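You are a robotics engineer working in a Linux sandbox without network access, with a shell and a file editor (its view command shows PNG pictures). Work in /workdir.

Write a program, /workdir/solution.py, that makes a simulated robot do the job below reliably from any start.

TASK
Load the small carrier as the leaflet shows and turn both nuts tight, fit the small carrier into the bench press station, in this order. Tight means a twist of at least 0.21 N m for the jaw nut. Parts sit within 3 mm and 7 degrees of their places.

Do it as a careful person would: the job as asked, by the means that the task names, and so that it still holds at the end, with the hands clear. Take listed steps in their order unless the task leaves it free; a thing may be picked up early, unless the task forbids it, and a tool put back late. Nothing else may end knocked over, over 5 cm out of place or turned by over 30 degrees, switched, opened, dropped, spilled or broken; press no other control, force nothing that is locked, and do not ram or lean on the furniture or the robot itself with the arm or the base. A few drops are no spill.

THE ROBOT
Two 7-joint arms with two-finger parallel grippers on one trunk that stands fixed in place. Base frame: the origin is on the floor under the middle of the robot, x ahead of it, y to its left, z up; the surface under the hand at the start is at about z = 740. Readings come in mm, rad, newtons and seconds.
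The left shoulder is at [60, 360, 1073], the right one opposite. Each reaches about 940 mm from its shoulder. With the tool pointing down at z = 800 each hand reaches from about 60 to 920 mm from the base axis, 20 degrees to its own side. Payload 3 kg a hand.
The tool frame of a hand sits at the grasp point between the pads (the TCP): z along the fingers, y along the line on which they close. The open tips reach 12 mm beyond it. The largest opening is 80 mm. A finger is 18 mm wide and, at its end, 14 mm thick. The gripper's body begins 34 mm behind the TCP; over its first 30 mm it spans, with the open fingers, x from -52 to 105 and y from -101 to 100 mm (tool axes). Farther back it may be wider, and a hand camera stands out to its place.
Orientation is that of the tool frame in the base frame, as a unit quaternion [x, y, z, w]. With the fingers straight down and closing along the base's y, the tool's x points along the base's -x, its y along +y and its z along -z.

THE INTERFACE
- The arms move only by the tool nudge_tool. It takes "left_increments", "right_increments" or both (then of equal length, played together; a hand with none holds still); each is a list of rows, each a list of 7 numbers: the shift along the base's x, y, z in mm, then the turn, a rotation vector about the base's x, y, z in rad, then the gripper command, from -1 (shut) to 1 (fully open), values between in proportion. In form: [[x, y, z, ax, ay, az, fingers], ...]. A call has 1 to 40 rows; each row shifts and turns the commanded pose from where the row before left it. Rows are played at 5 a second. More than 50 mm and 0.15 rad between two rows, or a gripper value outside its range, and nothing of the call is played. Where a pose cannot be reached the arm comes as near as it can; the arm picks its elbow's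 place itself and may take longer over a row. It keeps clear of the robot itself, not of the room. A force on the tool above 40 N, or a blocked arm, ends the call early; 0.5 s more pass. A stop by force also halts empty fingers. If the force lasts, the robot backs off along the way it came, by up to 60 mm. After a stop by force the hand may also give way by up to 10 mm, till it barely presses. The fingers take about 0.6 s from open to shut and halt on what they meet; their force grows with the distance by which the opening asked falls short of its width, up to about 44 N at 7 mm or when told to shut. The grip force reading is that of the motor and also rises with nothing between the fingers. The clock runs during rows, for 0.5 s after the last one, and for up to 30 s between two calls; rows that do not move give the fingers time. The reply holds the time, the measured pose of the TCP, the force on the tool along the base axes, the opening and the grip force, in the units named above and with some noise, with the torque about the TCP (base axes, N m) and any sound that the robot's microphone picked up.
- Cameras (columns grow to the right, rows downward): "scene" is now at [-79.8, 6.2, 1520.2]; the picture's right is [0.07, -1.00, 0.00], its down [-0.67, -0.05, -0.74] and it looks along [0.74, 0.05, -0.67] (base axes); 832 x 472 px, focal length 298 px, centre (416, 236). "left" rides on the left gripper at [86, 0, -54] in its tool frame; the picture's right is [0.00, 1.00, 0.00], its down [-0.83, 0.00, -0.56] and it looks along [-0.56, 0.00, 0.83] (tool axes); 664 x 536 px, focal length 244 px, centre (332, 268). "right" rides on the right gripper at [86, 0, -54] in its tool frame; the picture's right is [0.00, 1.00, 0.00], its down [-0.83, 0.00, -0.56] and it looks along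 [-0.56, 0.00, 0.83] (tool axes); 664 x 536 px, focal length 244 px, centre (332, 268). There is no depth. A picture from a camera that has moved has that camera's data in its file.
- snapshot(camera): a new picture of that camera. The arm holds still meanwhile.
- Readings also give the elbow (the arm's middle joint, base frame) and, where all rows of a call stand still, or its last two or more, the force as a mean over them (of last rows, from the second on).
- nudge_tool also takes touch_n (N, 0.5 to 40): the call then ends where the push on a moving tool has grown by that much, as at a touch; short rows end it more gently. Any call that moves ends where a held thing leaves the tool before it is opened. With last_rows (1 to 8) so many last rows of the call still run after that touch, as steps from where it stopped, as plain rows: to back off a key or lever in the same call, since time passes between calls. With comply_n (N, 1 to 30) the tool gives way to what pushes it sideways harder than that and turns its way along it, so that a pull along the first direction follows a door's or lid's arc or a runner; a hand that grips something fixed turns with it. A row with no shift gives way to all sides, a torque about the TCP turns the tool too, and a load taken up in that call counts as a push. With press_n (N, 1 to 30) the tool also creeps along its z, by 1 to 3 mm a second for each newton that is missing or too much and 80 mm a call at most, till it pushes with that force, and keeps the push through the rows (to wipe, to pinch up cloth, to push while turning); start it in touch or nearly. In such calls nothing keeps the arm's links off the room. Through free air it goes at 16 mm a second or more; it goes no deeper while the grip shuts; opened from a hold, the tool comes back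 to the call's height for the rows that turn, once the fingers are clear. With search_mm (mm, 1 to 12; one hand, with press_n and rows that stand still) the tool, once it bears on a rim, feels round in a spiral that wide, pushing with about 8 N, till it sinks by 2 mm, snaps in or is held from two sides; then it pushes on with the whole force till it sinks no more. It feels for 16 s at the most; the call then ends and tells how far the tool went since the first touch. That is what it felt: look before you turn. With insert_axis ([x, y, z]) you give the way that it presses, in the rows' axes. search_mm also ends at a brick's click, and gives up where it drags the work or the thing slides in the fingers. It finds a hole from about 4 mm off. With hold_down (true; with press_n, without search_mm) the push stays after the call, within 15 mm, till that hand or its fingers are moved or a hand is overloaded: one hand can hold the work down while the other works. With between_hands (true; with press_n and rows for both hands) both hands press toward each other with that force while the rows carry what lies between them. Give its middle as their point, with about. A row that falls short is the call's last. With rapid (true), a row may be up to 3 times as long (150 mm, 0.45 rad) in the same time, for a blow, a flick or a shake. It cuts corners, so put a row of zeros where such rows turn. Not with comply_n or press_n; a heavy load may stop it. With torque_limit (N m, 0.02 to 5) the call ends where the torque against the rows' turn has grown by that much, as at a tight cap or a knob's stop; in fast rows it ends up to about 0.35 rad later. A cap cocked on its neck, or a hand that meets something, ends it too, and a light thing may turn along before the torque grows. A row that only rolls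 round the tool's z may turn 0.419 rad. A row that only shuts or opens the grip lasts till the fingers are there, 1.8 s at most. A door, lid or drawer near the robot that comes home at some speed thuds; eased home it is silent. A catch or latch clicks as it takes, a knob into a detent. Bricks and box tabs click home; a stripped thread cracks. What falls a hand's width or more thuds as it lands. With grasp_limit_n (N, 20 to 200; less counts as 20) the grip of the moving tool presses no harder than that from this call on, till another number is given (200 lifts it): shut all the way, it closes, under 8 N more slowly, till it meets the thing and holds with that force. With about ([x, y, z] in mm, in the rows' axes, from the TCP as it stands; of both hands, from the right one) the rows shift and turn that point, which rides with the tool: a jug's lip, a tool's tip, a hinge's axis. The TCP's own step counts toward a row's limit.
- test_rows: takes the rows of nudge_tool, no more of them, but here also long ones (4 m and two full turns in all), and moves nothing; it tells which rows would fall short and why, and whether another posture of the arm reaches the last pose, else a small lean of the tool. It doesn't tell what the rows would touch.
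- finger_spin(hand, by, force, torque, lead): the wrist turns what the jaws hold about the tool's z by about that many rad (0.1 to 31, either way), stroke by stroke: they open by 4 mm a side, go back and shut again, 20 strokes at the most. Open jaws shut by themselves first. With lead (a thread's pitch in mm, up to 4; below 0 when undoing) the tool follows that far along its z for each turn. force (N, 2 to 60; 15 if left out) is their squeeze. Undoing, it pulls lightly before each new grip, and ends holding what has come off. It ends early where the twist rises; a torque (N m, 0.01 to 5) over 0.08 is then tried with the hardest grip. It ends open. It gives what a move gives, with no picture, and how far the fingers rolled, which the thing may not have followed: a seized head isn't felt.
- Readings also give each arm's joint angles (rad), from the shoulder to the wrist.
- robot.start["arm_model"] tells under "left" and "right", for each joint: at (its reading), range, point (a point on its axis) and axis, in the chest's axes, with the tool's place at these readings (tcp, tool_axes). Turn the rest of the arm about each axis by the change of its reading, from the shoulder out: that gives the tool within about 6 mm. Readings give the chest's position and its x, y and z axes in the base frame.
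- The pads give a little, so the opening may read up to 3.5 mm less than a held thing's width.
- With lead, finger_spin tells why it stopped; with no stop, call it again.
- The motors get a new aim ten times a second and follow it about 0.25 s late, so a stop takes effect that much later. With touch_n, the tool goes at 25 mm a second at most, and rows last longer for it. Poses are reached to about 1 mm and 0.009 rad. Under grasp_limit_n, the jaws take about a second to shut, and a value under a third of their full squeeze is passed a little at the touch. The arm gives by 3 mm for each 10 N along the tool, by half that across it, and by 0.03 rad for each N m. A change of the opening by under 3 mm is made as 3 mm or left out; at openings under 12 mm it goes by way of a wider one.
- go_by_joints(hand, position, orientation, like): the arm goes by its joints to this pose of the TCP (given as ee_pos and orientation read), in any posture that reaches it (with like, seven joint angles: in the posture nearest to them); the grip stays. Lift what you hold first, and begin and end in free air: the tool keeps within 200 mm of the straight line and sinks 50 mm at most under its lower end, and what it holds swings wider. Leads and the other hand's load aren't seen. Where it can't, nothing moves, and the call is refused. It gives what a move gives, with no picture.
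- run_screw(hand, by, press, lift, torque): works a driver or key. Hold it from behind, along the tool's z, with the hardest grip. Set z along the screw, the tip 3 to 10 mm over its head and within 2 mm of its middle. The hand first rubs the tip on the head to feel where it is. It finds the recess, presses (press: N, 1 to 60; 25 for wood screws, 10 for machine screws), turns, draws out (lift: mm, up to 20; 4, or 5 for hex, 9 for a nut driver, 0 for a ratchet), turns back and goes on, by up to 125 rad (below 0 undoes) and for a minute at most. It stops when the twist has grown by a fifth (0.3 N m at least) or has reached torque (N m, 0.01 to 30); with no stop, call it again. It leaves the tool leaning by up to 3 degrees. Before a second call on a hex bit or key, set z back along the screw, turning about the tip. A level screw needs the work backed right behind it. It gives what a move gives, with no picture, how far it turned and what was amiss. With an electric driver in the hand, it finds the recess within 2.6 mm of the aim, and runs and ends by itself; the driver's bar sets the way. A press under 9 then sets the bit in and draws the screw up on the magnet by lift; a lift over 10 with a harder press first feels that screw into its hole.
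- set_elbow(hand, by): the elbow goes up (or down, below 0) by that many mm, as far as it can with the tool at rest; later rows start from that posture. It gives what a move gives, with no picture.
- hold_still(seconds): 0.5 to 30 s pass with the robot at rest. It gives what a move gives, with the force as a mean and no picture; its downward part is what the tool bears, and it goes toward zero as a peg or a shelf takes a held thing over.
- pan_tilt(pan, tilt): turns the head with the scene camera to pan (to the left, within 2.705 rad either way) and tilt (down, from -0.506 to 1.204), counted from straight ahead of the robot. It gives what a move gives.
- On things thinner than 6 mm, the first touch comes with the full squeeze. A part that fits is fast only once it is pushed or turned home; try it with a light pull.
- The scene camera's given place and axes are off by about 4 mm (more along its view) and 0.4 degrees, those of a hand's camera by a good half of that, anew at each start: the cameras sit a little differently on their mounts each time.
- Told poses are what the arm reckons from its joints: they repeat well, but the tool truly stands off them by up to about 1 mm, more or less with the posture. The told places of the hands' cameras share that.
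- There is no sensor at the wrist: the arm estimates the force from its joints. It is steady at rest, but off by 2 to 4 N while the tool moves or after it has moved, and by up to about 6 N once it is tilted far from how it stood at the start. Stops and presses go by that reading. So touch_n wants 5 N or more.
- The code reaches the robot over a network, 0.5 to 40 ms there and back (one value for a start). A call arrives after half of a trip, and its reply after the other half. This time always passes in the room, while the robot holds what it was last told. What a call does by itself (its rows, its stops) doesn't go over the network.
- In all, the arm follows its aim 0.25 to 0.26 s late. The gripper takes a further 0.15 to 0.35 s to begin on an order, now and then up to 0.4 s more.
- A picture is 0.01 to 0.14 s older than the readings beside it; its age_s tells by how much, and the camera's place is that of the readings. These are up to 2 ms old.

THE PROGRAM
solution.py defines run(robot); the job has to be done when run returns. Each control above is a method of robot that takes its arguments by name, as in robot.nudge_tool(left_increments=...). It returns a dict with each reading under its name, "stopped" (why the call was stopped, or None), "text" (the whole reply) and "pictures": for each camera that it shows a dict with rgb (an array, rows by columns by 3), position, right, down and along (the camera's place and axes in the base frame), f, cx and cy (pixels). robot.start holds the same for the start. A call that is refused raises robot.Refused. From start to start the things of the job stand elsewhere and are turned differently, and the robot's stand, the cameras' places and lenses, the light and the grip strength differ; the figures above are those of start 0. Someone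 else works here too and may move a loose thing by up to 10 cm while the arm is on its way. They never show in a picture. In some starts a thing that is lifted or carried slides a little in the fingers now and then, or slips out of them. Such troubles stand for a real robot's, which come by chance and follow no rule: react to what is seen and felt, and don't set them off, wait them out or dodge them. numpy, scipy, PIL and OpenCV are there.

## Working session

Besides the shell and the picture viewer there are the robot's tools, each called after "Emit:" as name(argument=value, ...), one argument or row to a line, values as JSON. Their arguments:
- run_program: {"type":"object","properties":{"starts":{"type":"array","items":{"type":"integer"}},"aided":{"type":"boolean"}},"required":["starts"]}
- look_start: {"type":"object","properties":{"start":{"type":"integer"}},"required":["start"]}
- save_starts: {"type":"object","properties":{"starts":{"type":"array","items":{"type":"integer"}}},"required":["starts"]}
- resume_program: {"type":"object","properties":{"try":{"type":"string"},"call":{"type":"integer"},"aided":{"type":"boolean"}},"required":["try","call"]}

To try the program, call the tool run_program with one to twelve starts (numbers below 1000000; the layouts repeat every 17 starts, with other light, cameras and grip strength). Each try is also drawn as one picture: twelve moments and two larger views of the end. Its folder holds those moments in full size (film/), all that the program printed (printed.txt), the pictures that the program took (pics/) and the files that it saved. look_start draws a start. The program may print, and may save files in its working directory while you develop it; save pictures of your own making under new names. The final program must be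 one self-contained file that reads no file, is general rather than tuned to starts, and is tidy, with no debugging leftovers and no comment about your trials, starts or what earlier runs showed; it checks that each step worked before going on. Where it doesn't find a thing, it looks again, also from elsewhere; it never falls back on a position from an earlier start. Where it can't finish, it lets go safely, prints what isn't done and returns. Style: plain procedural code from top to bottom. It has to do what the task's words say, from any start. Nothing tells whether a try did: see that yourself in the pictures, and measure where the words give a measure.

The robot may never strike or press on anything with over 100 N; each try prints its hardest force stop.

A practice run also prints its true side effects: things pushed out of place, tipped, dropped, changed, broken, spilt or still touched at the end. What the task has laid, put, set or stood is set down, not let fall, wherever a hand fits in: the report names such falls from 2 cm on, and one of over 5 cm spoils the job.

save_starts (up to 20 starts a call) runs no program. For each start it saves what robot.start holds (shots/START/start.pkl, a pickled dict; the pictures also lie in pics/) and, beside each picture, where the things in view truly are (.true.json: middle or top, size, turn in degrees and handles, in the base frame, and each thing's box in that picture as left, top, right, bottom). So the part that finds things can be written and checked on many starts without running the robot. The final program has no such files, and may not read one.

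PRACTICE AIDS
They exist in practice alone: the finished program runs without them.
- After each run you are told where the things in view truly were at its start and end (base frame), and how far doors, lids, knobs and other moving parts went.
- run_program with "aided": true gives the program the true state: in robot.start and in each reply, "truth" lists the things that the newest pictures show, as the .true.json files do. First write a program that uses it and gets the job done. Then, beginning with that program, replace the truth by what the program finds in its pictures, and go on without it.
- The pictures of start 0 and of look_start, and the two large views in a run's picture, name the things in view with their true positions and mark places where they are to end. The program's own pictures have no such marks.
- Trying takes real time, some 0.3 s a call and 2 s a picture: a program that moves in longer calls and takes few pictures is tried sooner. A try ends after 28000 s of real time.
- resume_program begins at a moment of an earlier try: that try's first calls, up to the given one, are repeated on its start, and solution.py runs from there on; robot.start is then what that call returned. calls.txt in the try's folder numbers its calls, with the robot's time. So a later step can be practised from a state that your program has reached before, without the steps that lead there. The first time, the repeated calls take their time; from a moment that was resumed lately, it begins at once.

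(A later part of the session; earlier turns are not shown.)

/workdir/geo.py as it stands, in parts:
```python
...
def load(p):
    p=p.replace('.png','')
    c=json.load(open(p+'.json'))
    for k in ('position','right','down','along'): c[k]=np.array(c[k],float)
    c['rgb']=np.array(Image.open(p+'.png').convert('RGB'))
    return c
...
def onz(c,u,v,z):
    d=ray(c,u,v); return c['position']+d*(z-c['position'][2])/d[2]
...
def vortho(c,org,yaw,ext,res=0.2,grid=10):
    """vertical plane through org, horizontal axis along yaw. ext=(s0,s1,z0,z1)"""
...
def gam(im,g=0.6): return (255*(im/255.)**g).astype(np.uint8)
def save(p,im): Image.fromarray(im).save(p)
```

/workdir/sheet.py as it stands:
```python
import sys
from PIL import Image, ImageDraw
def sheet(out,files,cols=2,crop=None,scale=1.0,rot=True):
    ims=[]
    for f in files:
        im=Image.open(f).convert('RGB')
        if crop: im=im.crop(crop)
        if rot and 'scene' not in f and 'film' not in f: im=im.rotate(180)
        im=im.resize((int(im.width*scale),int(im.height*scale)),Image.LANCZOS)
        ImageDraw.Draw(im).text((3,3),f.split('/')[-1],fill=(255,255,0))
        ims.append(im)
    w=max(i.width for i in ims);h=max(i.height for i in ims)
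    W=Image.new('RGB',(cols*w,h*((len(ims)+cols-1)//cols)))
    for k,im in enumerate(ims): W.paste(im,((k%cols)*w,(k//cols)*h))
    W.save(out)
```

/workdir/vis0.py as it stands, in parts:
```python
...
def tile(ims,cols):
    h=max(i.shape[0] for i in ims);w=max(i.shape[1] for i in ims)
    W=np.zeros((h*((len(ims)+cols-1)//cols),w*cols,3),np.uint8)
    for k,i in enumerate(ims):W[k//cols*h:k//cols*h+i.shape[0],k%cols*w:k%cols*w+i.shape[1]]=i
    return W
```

```bash
cd /workdir; cat runs/005_start2/printed.txt | cut -c1-170 | head -36; ls runs/005_start2/pics/*.png; python3 - <<'E'
from sheet import *
import glob
fs=[f for f in sorted(glob.glob('runs/005_start2/pics/*right.png')) if '/000' not in f]
sheet('pics/s1.png',fs,4,(132,60,532,440),1.1)
E
```

```text
go right t 1.8 p [ 499.5 -350.3 1049.5] rv [ 0.23 -0.11  0.11] F [-1.1, -0.2, -0.6] T [-0.02, -0.01, -0.13] w 80.0 0.0 stop None
go left t 3.5 p [519.9  79.3 949.7] rv [0.23 0.   0.11] F [0.5, -0.2, 1.3] T [-0.14, 0.01, -0.32] w 80.0 0.0 stop None
go right t 6.8 p [ 519.2 -127.5 1041.7] rv [ 43.66 -43.66  82.19] F [-2.1, 1.7, 1.8] T [-0.09, -0.08, -0.43] w 80.0 0.0 stop None
POSE left t 7.9 p [519.6  79.3 949.7] rv [0.   0.   0.11] F [-0.1, -0.9, 1.3] T [-0.01, -0.08, -0.21] w 80.0 0.0 stop None
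go left t 11.0 p [520.   80.5 950.4] rv [ -0.13  -0.   -90.16] F [-0.2, -0.7, 0.7] T [-0.02, -0.06, -0.26] w 80.0 0.0 stop None
POSE left t 12.0 p [520.   80.5 950.4] rv [ -0.13   0.13 -90.  ] F [-0.4, -0.9, 0.7] T [0.02, -0.06, -0.26] w 80.0 0.1 stop None
go left t 15.2 p [519.7  80.5 950. ] rv [  0.     0.54 179.66] F [0.7, -0.7, 1.3] T [-0.08, -0.18, -0.36] w 80.0 0.0 stop None
POSE left t 16.2 p [519.8  80.5 949.9] rv [  0.     0.54 179.88] F [0.4, -0.3, 1.3] T [-0.09, -0.2, -0.37] w 80.0 0.0 stop None
go left t 19.6 p [519.7  81.3 949.7] rv [-0.13 -0.38 89.92] F [0.3, -0.3, 1.2] T [0.18, -0.06, -0.27] w 80.0 0.1 stop None
POSE left t 20.6 p [519.2  80.5 950.1] rv [-0.13 -0.25 90.  ] F [0.3, -0.4, 1.2] T [0.11, -0.16, -0.33] w 80.0 0.0 stop None
go left t 22.2 p [518.7  80.2 950.5] rv [-0.12 -0.37 72.43] F [0.1, -0.5, 1.9] T [0.0, -0.09, -0.39] w 11.5 0.0 stop None
go left t 22.9 p [517.9  79.2 950.4] rv [-0.12 -0.37 72.43] F [0.2, -0.3, 1.9] T [0.05, 0.05, -0.35] w 11.5 0.0 stop None
go right t 24.5 p [520.4 -76.4 957.6] rv [ 66.29 -66.29  71.24] F [-2.7, 2.9, 2.3] T [-0.02, 0.05, -0.57] w 80.0 0.0 stop None
POSE left t 24.5 p [517.7  79.5 950.6] rv [-0.12 -0.37 72.43] F [-0.2, -0.3, 1.1] T [0.22, -0.03, -0.34] w 11.5 0.1 stop None
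go left t 25.3 p [516.4  79.3 950.3] rv [-0.12 -0.37 72.43] F [0.1, -1.0, 0.8] T [0.1, -0.08, -0.16] w 11.5 0.1 stop None
POSE left t 25.3 p [516.4  79.3 950.3] rv [-0.12 -0.37 72.43] F [0.1, -1.0, 0.8] T [0.1, -0.08, -0.16] w 11.5 0.1 stop None
go right t 29.1 p [ 499.1 -350.2 1050.5] rv [ 0.   -0.11  0.  ] F [-0.8, -0.9, 0.3] T [0.15, -0.02, -0.14] w 80.0 0.2 stop None
go left t 29.8 p [516.4  78.1 950.5] rv [-0.12 -0.37 71.86] F [-0.1, -0.3, 0.1] T [-0.01, -0.01, -0.27] w 11.5 0.2 stop None
[0, 0, 0] left t 30.6 p [516.4  78.1 950.6] rv [-0.12 -0.37 72.02] F [-0.2, -0.4, 0.4] T [0.0, -0.03, -0.28] w 11.5 0.0 stop None
[0, 0, 0] left t 31.3 p [516.4  78.1 950.6] rv [-0.12 -0.37 72.02] F [-0.3, -0.3, 0.4] T [-0.02, -0.04, -0.26] w 11.5 0.1 stop None
[0.3, 0, 0] left t 32.0 p [516.4  78.1 950.6] rv [-0.12 -0.37 72.02] F [-0.2, -0.4, 0.2] T [0.0, -0.03, -0.27] w 11.5 0.0 stop None
[0.3, 0, 0] left t 32.8 p [516.4  78.1 950.6] rv [-0.12 -0.37 72.02] F [-0.3, -0.4, 0.3] T [0.0, -0.05, -0.26] w 11.5 0.0 stop None
[0.3, 0, 0] left t 33.5 p [516.4  78.1 950.6] rv [-0.12 -0.37 72.02] F [-0.1, -0.3, 0.3] T [-0.04, -0.01, -0.26] w 11.5 0.2 stop None
[0.3, 0, 0] left t 34.2 p [517.5  78.6 950.7] rv [-0.12 -0.37 72.02] F [-0.4, -0.9, 0.6] T [0.1, -0.1, -0.23] w 11.5 0.0 stop None
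[0, 0.5, 0] left t 34.9 p [517.2  78.9 950.5] rv [-0.12 -0.37 72.02] F [-0.4, -1.4, 0.8] T [0.18, -0.17, -0.21] w 11.5 0.1 stop None
[0, 0.5, 0] left t 35.6 p [517.2  79.3 950.2] rv [-0.12 -0.37 72.02] F [-0.5, -1.7, 0.7] T [0.14, -0.19, -0.18] w 11.5 0.1 stop None
[0, -0.5, 0] left t 36.4 p [517.2  79.3 950.2] rv [-0.12 -0.37 72.02] F [-0.4, -1.9, 0.5] T [0.16, -0.2, -0.2] w 11.5 0.2 stop None
[0, -0.5, 0] left t 37.1 p [517.4  78.4 950.5] rv [-0.12 -0.37 72.02] F [-0.9, -1.4, 0.8] T [0.11, -0.3, -0.18] w 11.5 0.1 stop None
[-1, 0, 0] left t 37.8 p [516.4  78.  950.6] rv [-0.12 -0.37 72.02] F [0.1, -1.3, 0.3] T [0.27, -0.09, -0.32] w 11.5 0.0 stop None
[0, 0, -1] left t 38.5 p [516.4  78.2 949.1] rv [ 0.   -0.37 72.02] F [-0.1, -1.4, 0.5] T [0.21, -0.03, -0.28] w 11.5 0.1 stop None
[0, 0, -1] left t 39.2 p [516.5  78.2 948.4] rv [-0.12 -0.37 72.02] F [-0.2, -1.7, 0.8] T [0.34, -0.17, -0.24] w 11.5 0.0 stop None
[0, 0, 1] left t 40.0 p [516.2  78.1 949.6] rv [-0.12 -0.37 72.02] F [0.2, -2.2, 0.7] T [0.36, -0.1, -0.15] w 11.5 0.1 stop None
[0, 0, 0] left t 40.7 p [516.3  78.2 949.5] rv [-0.12 -0.37 72.02] F [0.1, -2.0, 0.4] T [0.36, -0.08, -0.15] w 11.5 0.0 stop None
still left t 41.7 p [516.3  78.2 949.5] rv [-0.12 -0.37 72.02] F [0.2, -2.1, 0.7] T [0.35, -0.09, -0.15] w 11.5 0.1 stop None
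still left t 42.7 p [516.3  78.2 949.5] rv [-0.12 -0.37 72.02] F [0.2, -1.8, 0.6] T [0.32, -0.08, -0.15] w 11.5 0.1 stop None
still left t 43.8 p [516.3  78.2 949.5] rv [-0.12 -0.37 72.02] F [0.2, -2.2, 0.4] T [0.37, -0.09, -0.15] w 11.5 0.1 stop None
runs/005_start2/pics/000_left.png
runs/005_start2/pics/000_right.png
runs/005_start2/pics/000_scene.png
runs/005_start2/pics/005_right.png
runs/005_start2/pics/007_right.png
runs/005_start2/pics/011_right.png
runs/005_start2/pics/014_right.png
runs/005_start2/pics/018_right.png
runs/005_start2/pics/021_right.png
runs/005_start2/pics/022_left.png
runs/005_start2/pics/024_right.png
runs/005_start2/pics/027_right.png
```

View /workdir/pics/s1.png

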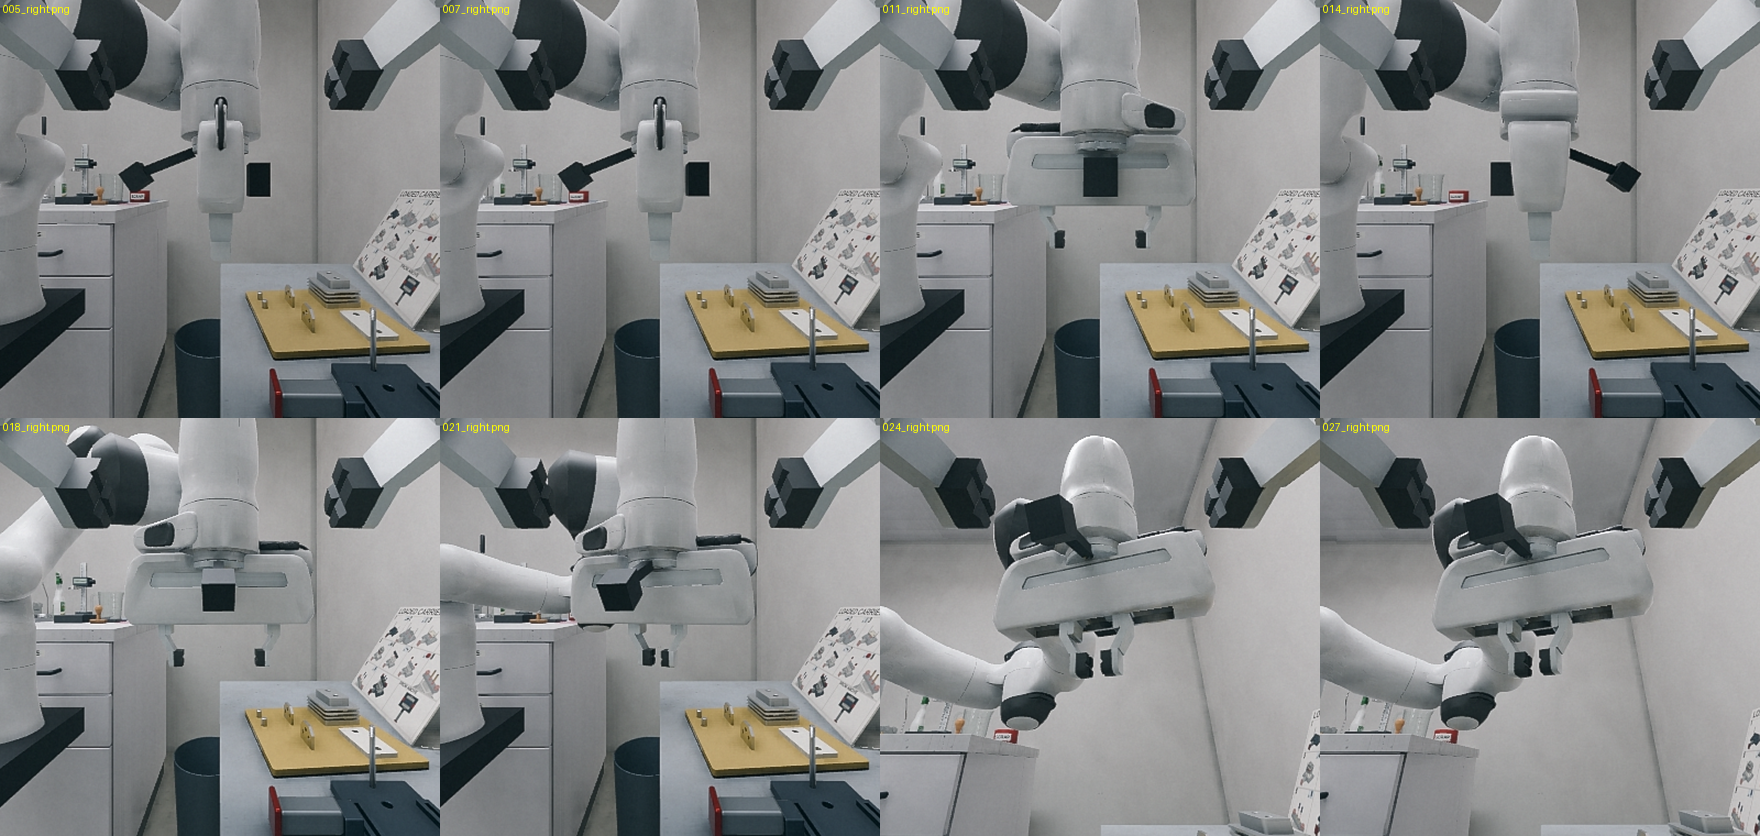

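```bash
cd /workdir; python3 - <<'E'
from vis0 import *
D='runs/005_start2/pics/'
A=gam(vortho(load(D+'007_right'),(519.6,79.3),0,(-120,80,930,1110),0.25),0.8)
B=gam(vortho(load(D+'011_right'),(520,80.5),0,(-115,115,930,1110),0.25),0.8)
C=gam(vortho(load(D+'007_right'),(519.6,79.3-85),0,(-120,80,930,1110),0.25),0.8)
E=gam(vortho(load(D+'018_right'),(519.2,80.5-86),0,(-115,115,930,1110),0.25),0.8)
save('pics/o2.png',tile([A,B,C,E],2))
E
```

```text
(no output)
```

View /workdir/pics/o2.png

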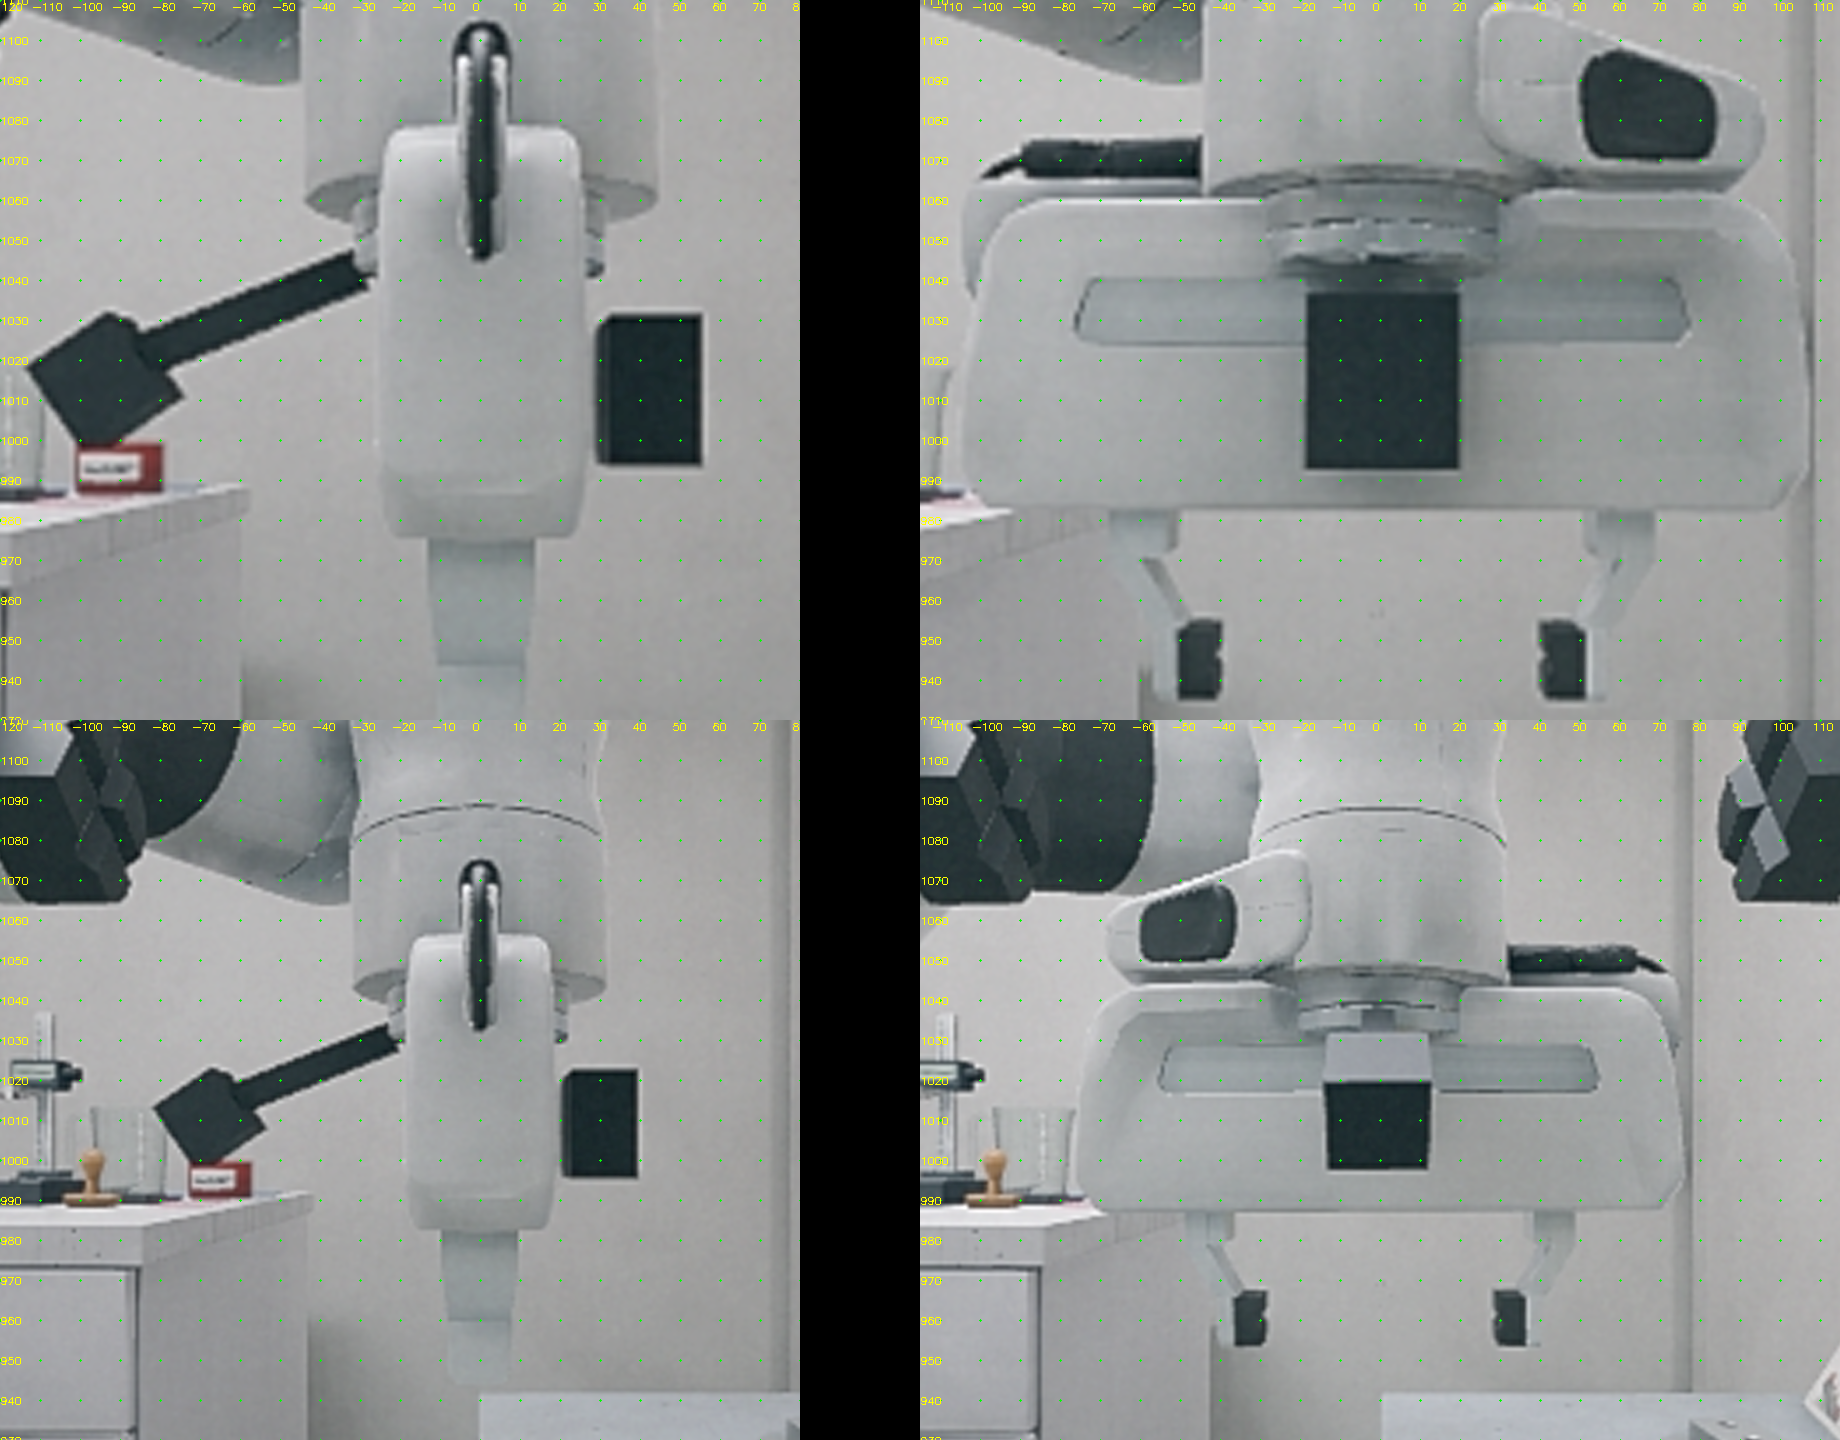

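```bash
cd /workdir; python3 - <<'E'
from vis0 import *
D='runs/005_start2/pics/'
a=load(D+'022_left')['rgb'];b=load(D+'000_left')['rgb'];c=load(D+'027_right')['rgb']
z=lambda im,s:cv2.resize(gam(im,0.55),None,fx=s,fy=s,interpolation=cv2.INTER_CUBIC)
save('pics/o2.png',tile([z(a[310:460,232:432],4.5),z(b[310:460,140:340],4.5),z(b[310:460,340:540],4.5),z(c[190:290,280:400],7)],2))
c=load('runs/004_start2/pics/049_right');print(onz(c,332,456-418/1.2,740))
E
```

```text
[ 518.68 -106.84  740.  ]
```

View /workdir/pics/o2.png

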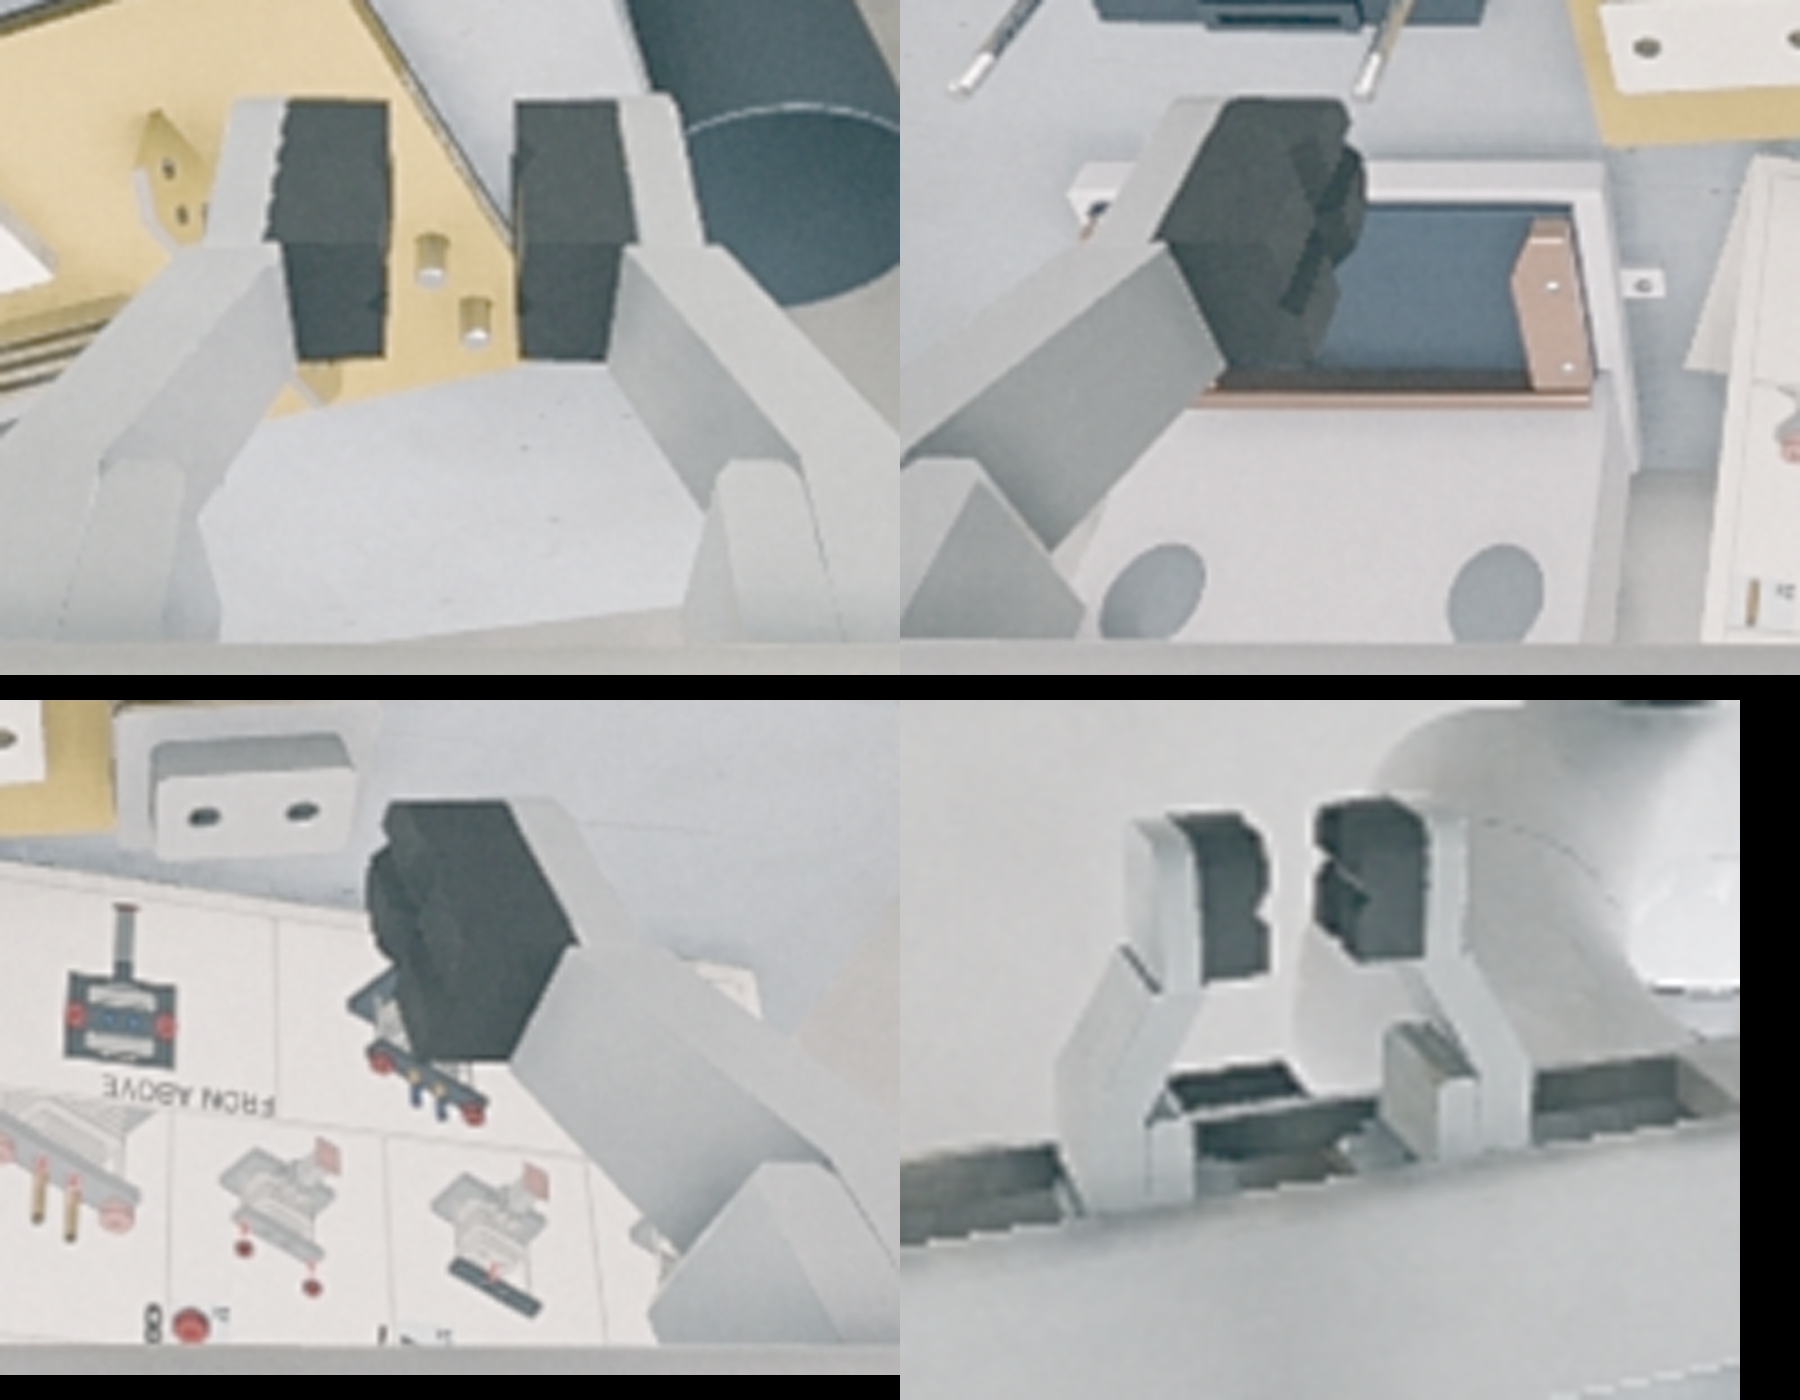

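```bash
cd /workdir; cat > devlib.py <<'E'
import numpy as np, time, json
from scipy.spatial.transform import Rotation as Rot
np.set_printoptions(precision=2,suppress=True,linewidth=160)
DOWN=np.array([[-1.,0,0],[0,1,0],[0,0,-1]])
class S: pass
def init(robot):
    S.robot=robot; S.r=robot.start; S.g={h:robot.start[h+'_grip_width']/40-1 for h in('left','right')}
    S.cmd={h:(pos(h),rot(h)) for h in('left','right')}; S.q=False
def pos(h): return np.array(S.r[h+'_ee_pos'])
def rot(h): return Rot.from_quat(S.r[h+'_orientation']).as_matrix()
def Rz(d): return Rot.from_euler('z',d,degrees=True).as_matrix()
def Ry(d): return Rot.from_euler('y',d,degrees=True).as_matrix()
def Rx(d): return Rot.from_euler('x',d,degrees=True).as_matrix()
def show(h,tag=''):
    r=S.r
    if not S.q or r['stopped']: print(tag,h,'t',r['t'],'p',pos(h),'ypr',Rot.from_matrix(rot(h)@DOWN.T).as_euler('ZYX',degrees=True),'F',r[h+'_ft_force'],'T',r[h+'_ft_torque'],'w',r[h+'_grip_width'],r[h+'_gripper_force'],'stop',r['stopped'])
def nudge(h,rows,**k):
    S.r=S.robot.nudge_tool(**{h+'_increments':[[float(x) for x in r] for r in rows]},**k)
    p,R=S.cmd[h]
    for r in rows: p=p+np.array(r[:3]);R=Rot.from_rotvec(r[3:6]).as_matrix()@R
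    S.cmd[h]=(p,R)
    if S.r['stopped'] or np.linalg.norm(p-pos(h))>5 or 'press_n' in k: S.cmd[h]=(pos(h),rot(h))
    return S.r
def mkrows(h,p,R=None,step=40,astep=0.13,g=None):
    p0,R0=S.cmd[h]
    d=np.asarray(p,float)-p0
    w=np.zeros(3) if R is None else Rot.from_matrix(R@R0.T).as_rotvec()
    n=int(max(1,np.ceil(np.linalg.norm(d)/step),np.ceil(np.linalg.norm(w)/astep)))
    if g is not None: S.g[h]=g
    return [[*(d/n),*(w/n),S.g[h]]]*n
def go(h,p,R=None,step=40,astep=0.13,g=None,tag='go',**k):
    rows=mkrows(h,p,R,step,astep,g)
    for i in range(0,len(rows),39):
        nudge(h,rows[i:i+39]+[[0]*6+[S.g[h]]],**k)
        if S.r['stopped']: break
    show(h,tag)
    return S.r
CAM=np.array([86.,0,-54])
def camgo(h,c,R,**k): return go(h,np.asarray(c,float)-R@CAM,R,**k)
def snap(c):
    S.r=S.robot.snapshot(camera=c); return S.r['pictures'][c]
def lookat(h,tgt,dist,yaw,pitch,**k):
    R=Rz(yaw)@Ry(34-pitch)@DOWN
    al=R@np.array([-0.56,0,0.83]); al/=np.linalg.norm(al)
    camgo(h,np.asarray(tgt,float)-al*dist,R,**k)
    return snap(h)
def truth(name):
    return [t for t in S.r.get('truth',[]) if t['name']==name]
E
cat > e4.py <<'E'
def run(robot):
    init(robot); S.q=True
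    T={}
    def note(tag):
        for t in S.r['truth']:
            if 'centre' not in t: continue
            L=T.setdefault(t['name'],[])
            c=np.array(t['centre'])
            if not any(np.linalg.norm(c-np.array(u['centre']))<2 for u in L):
                if tag: print('NEW after',tag,t['name'],c,t['yaw'],t['tilt'],'had',[(u['centre'],u['yaw']) for u in L])
                L.append(t)
    note('')
    go('right',[690,-200,960],Ry(14)@DOWN); snap('right'); note('')
    go('left',[700,380,980],Ry(14)@DOWN); snap('left'); note('')
    go('left',[680,110,980],Ry(14)@DOWN); snap('left'); note('')
    snap('scene'); note('')
    todo=[(n,t) for n in ('small carrier','carrier dowel','nylon pad','side plate','finned head','clamp jaw','jaw nut','short guide','guide drift') for t in list(T.get(n,[]))]
    for n,t in todo:
        h='right' if n in('clamp jaw','jaw nut','short guide','guide drift') else 'left'
        c=np.array(t['handles'][0] if n=='small carrier' else t['centre'])
        yaw=t['yaw']+90
        if n in('nylon pad','side plate','finned head'): yaw-=90
        if n=='clamp jaw': yaw+=90 if yaw<0 else -90
        if n=='clamp jaw': go('left',[600,400,950],DOWN)
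        R=Rz(yaw)@DOWN
        go(h,[c[0],c[1],900],R)
        go(h,[c[0],c[1],t['foot_top_z'][1]+22 if n not in ('small carrier',) else 805],R)
        snap(h); note(n)
        go(h,[c[0],c[1],900],R)
E
cat devlib.py e4.py > solution.py
```

```text
(no output)
```

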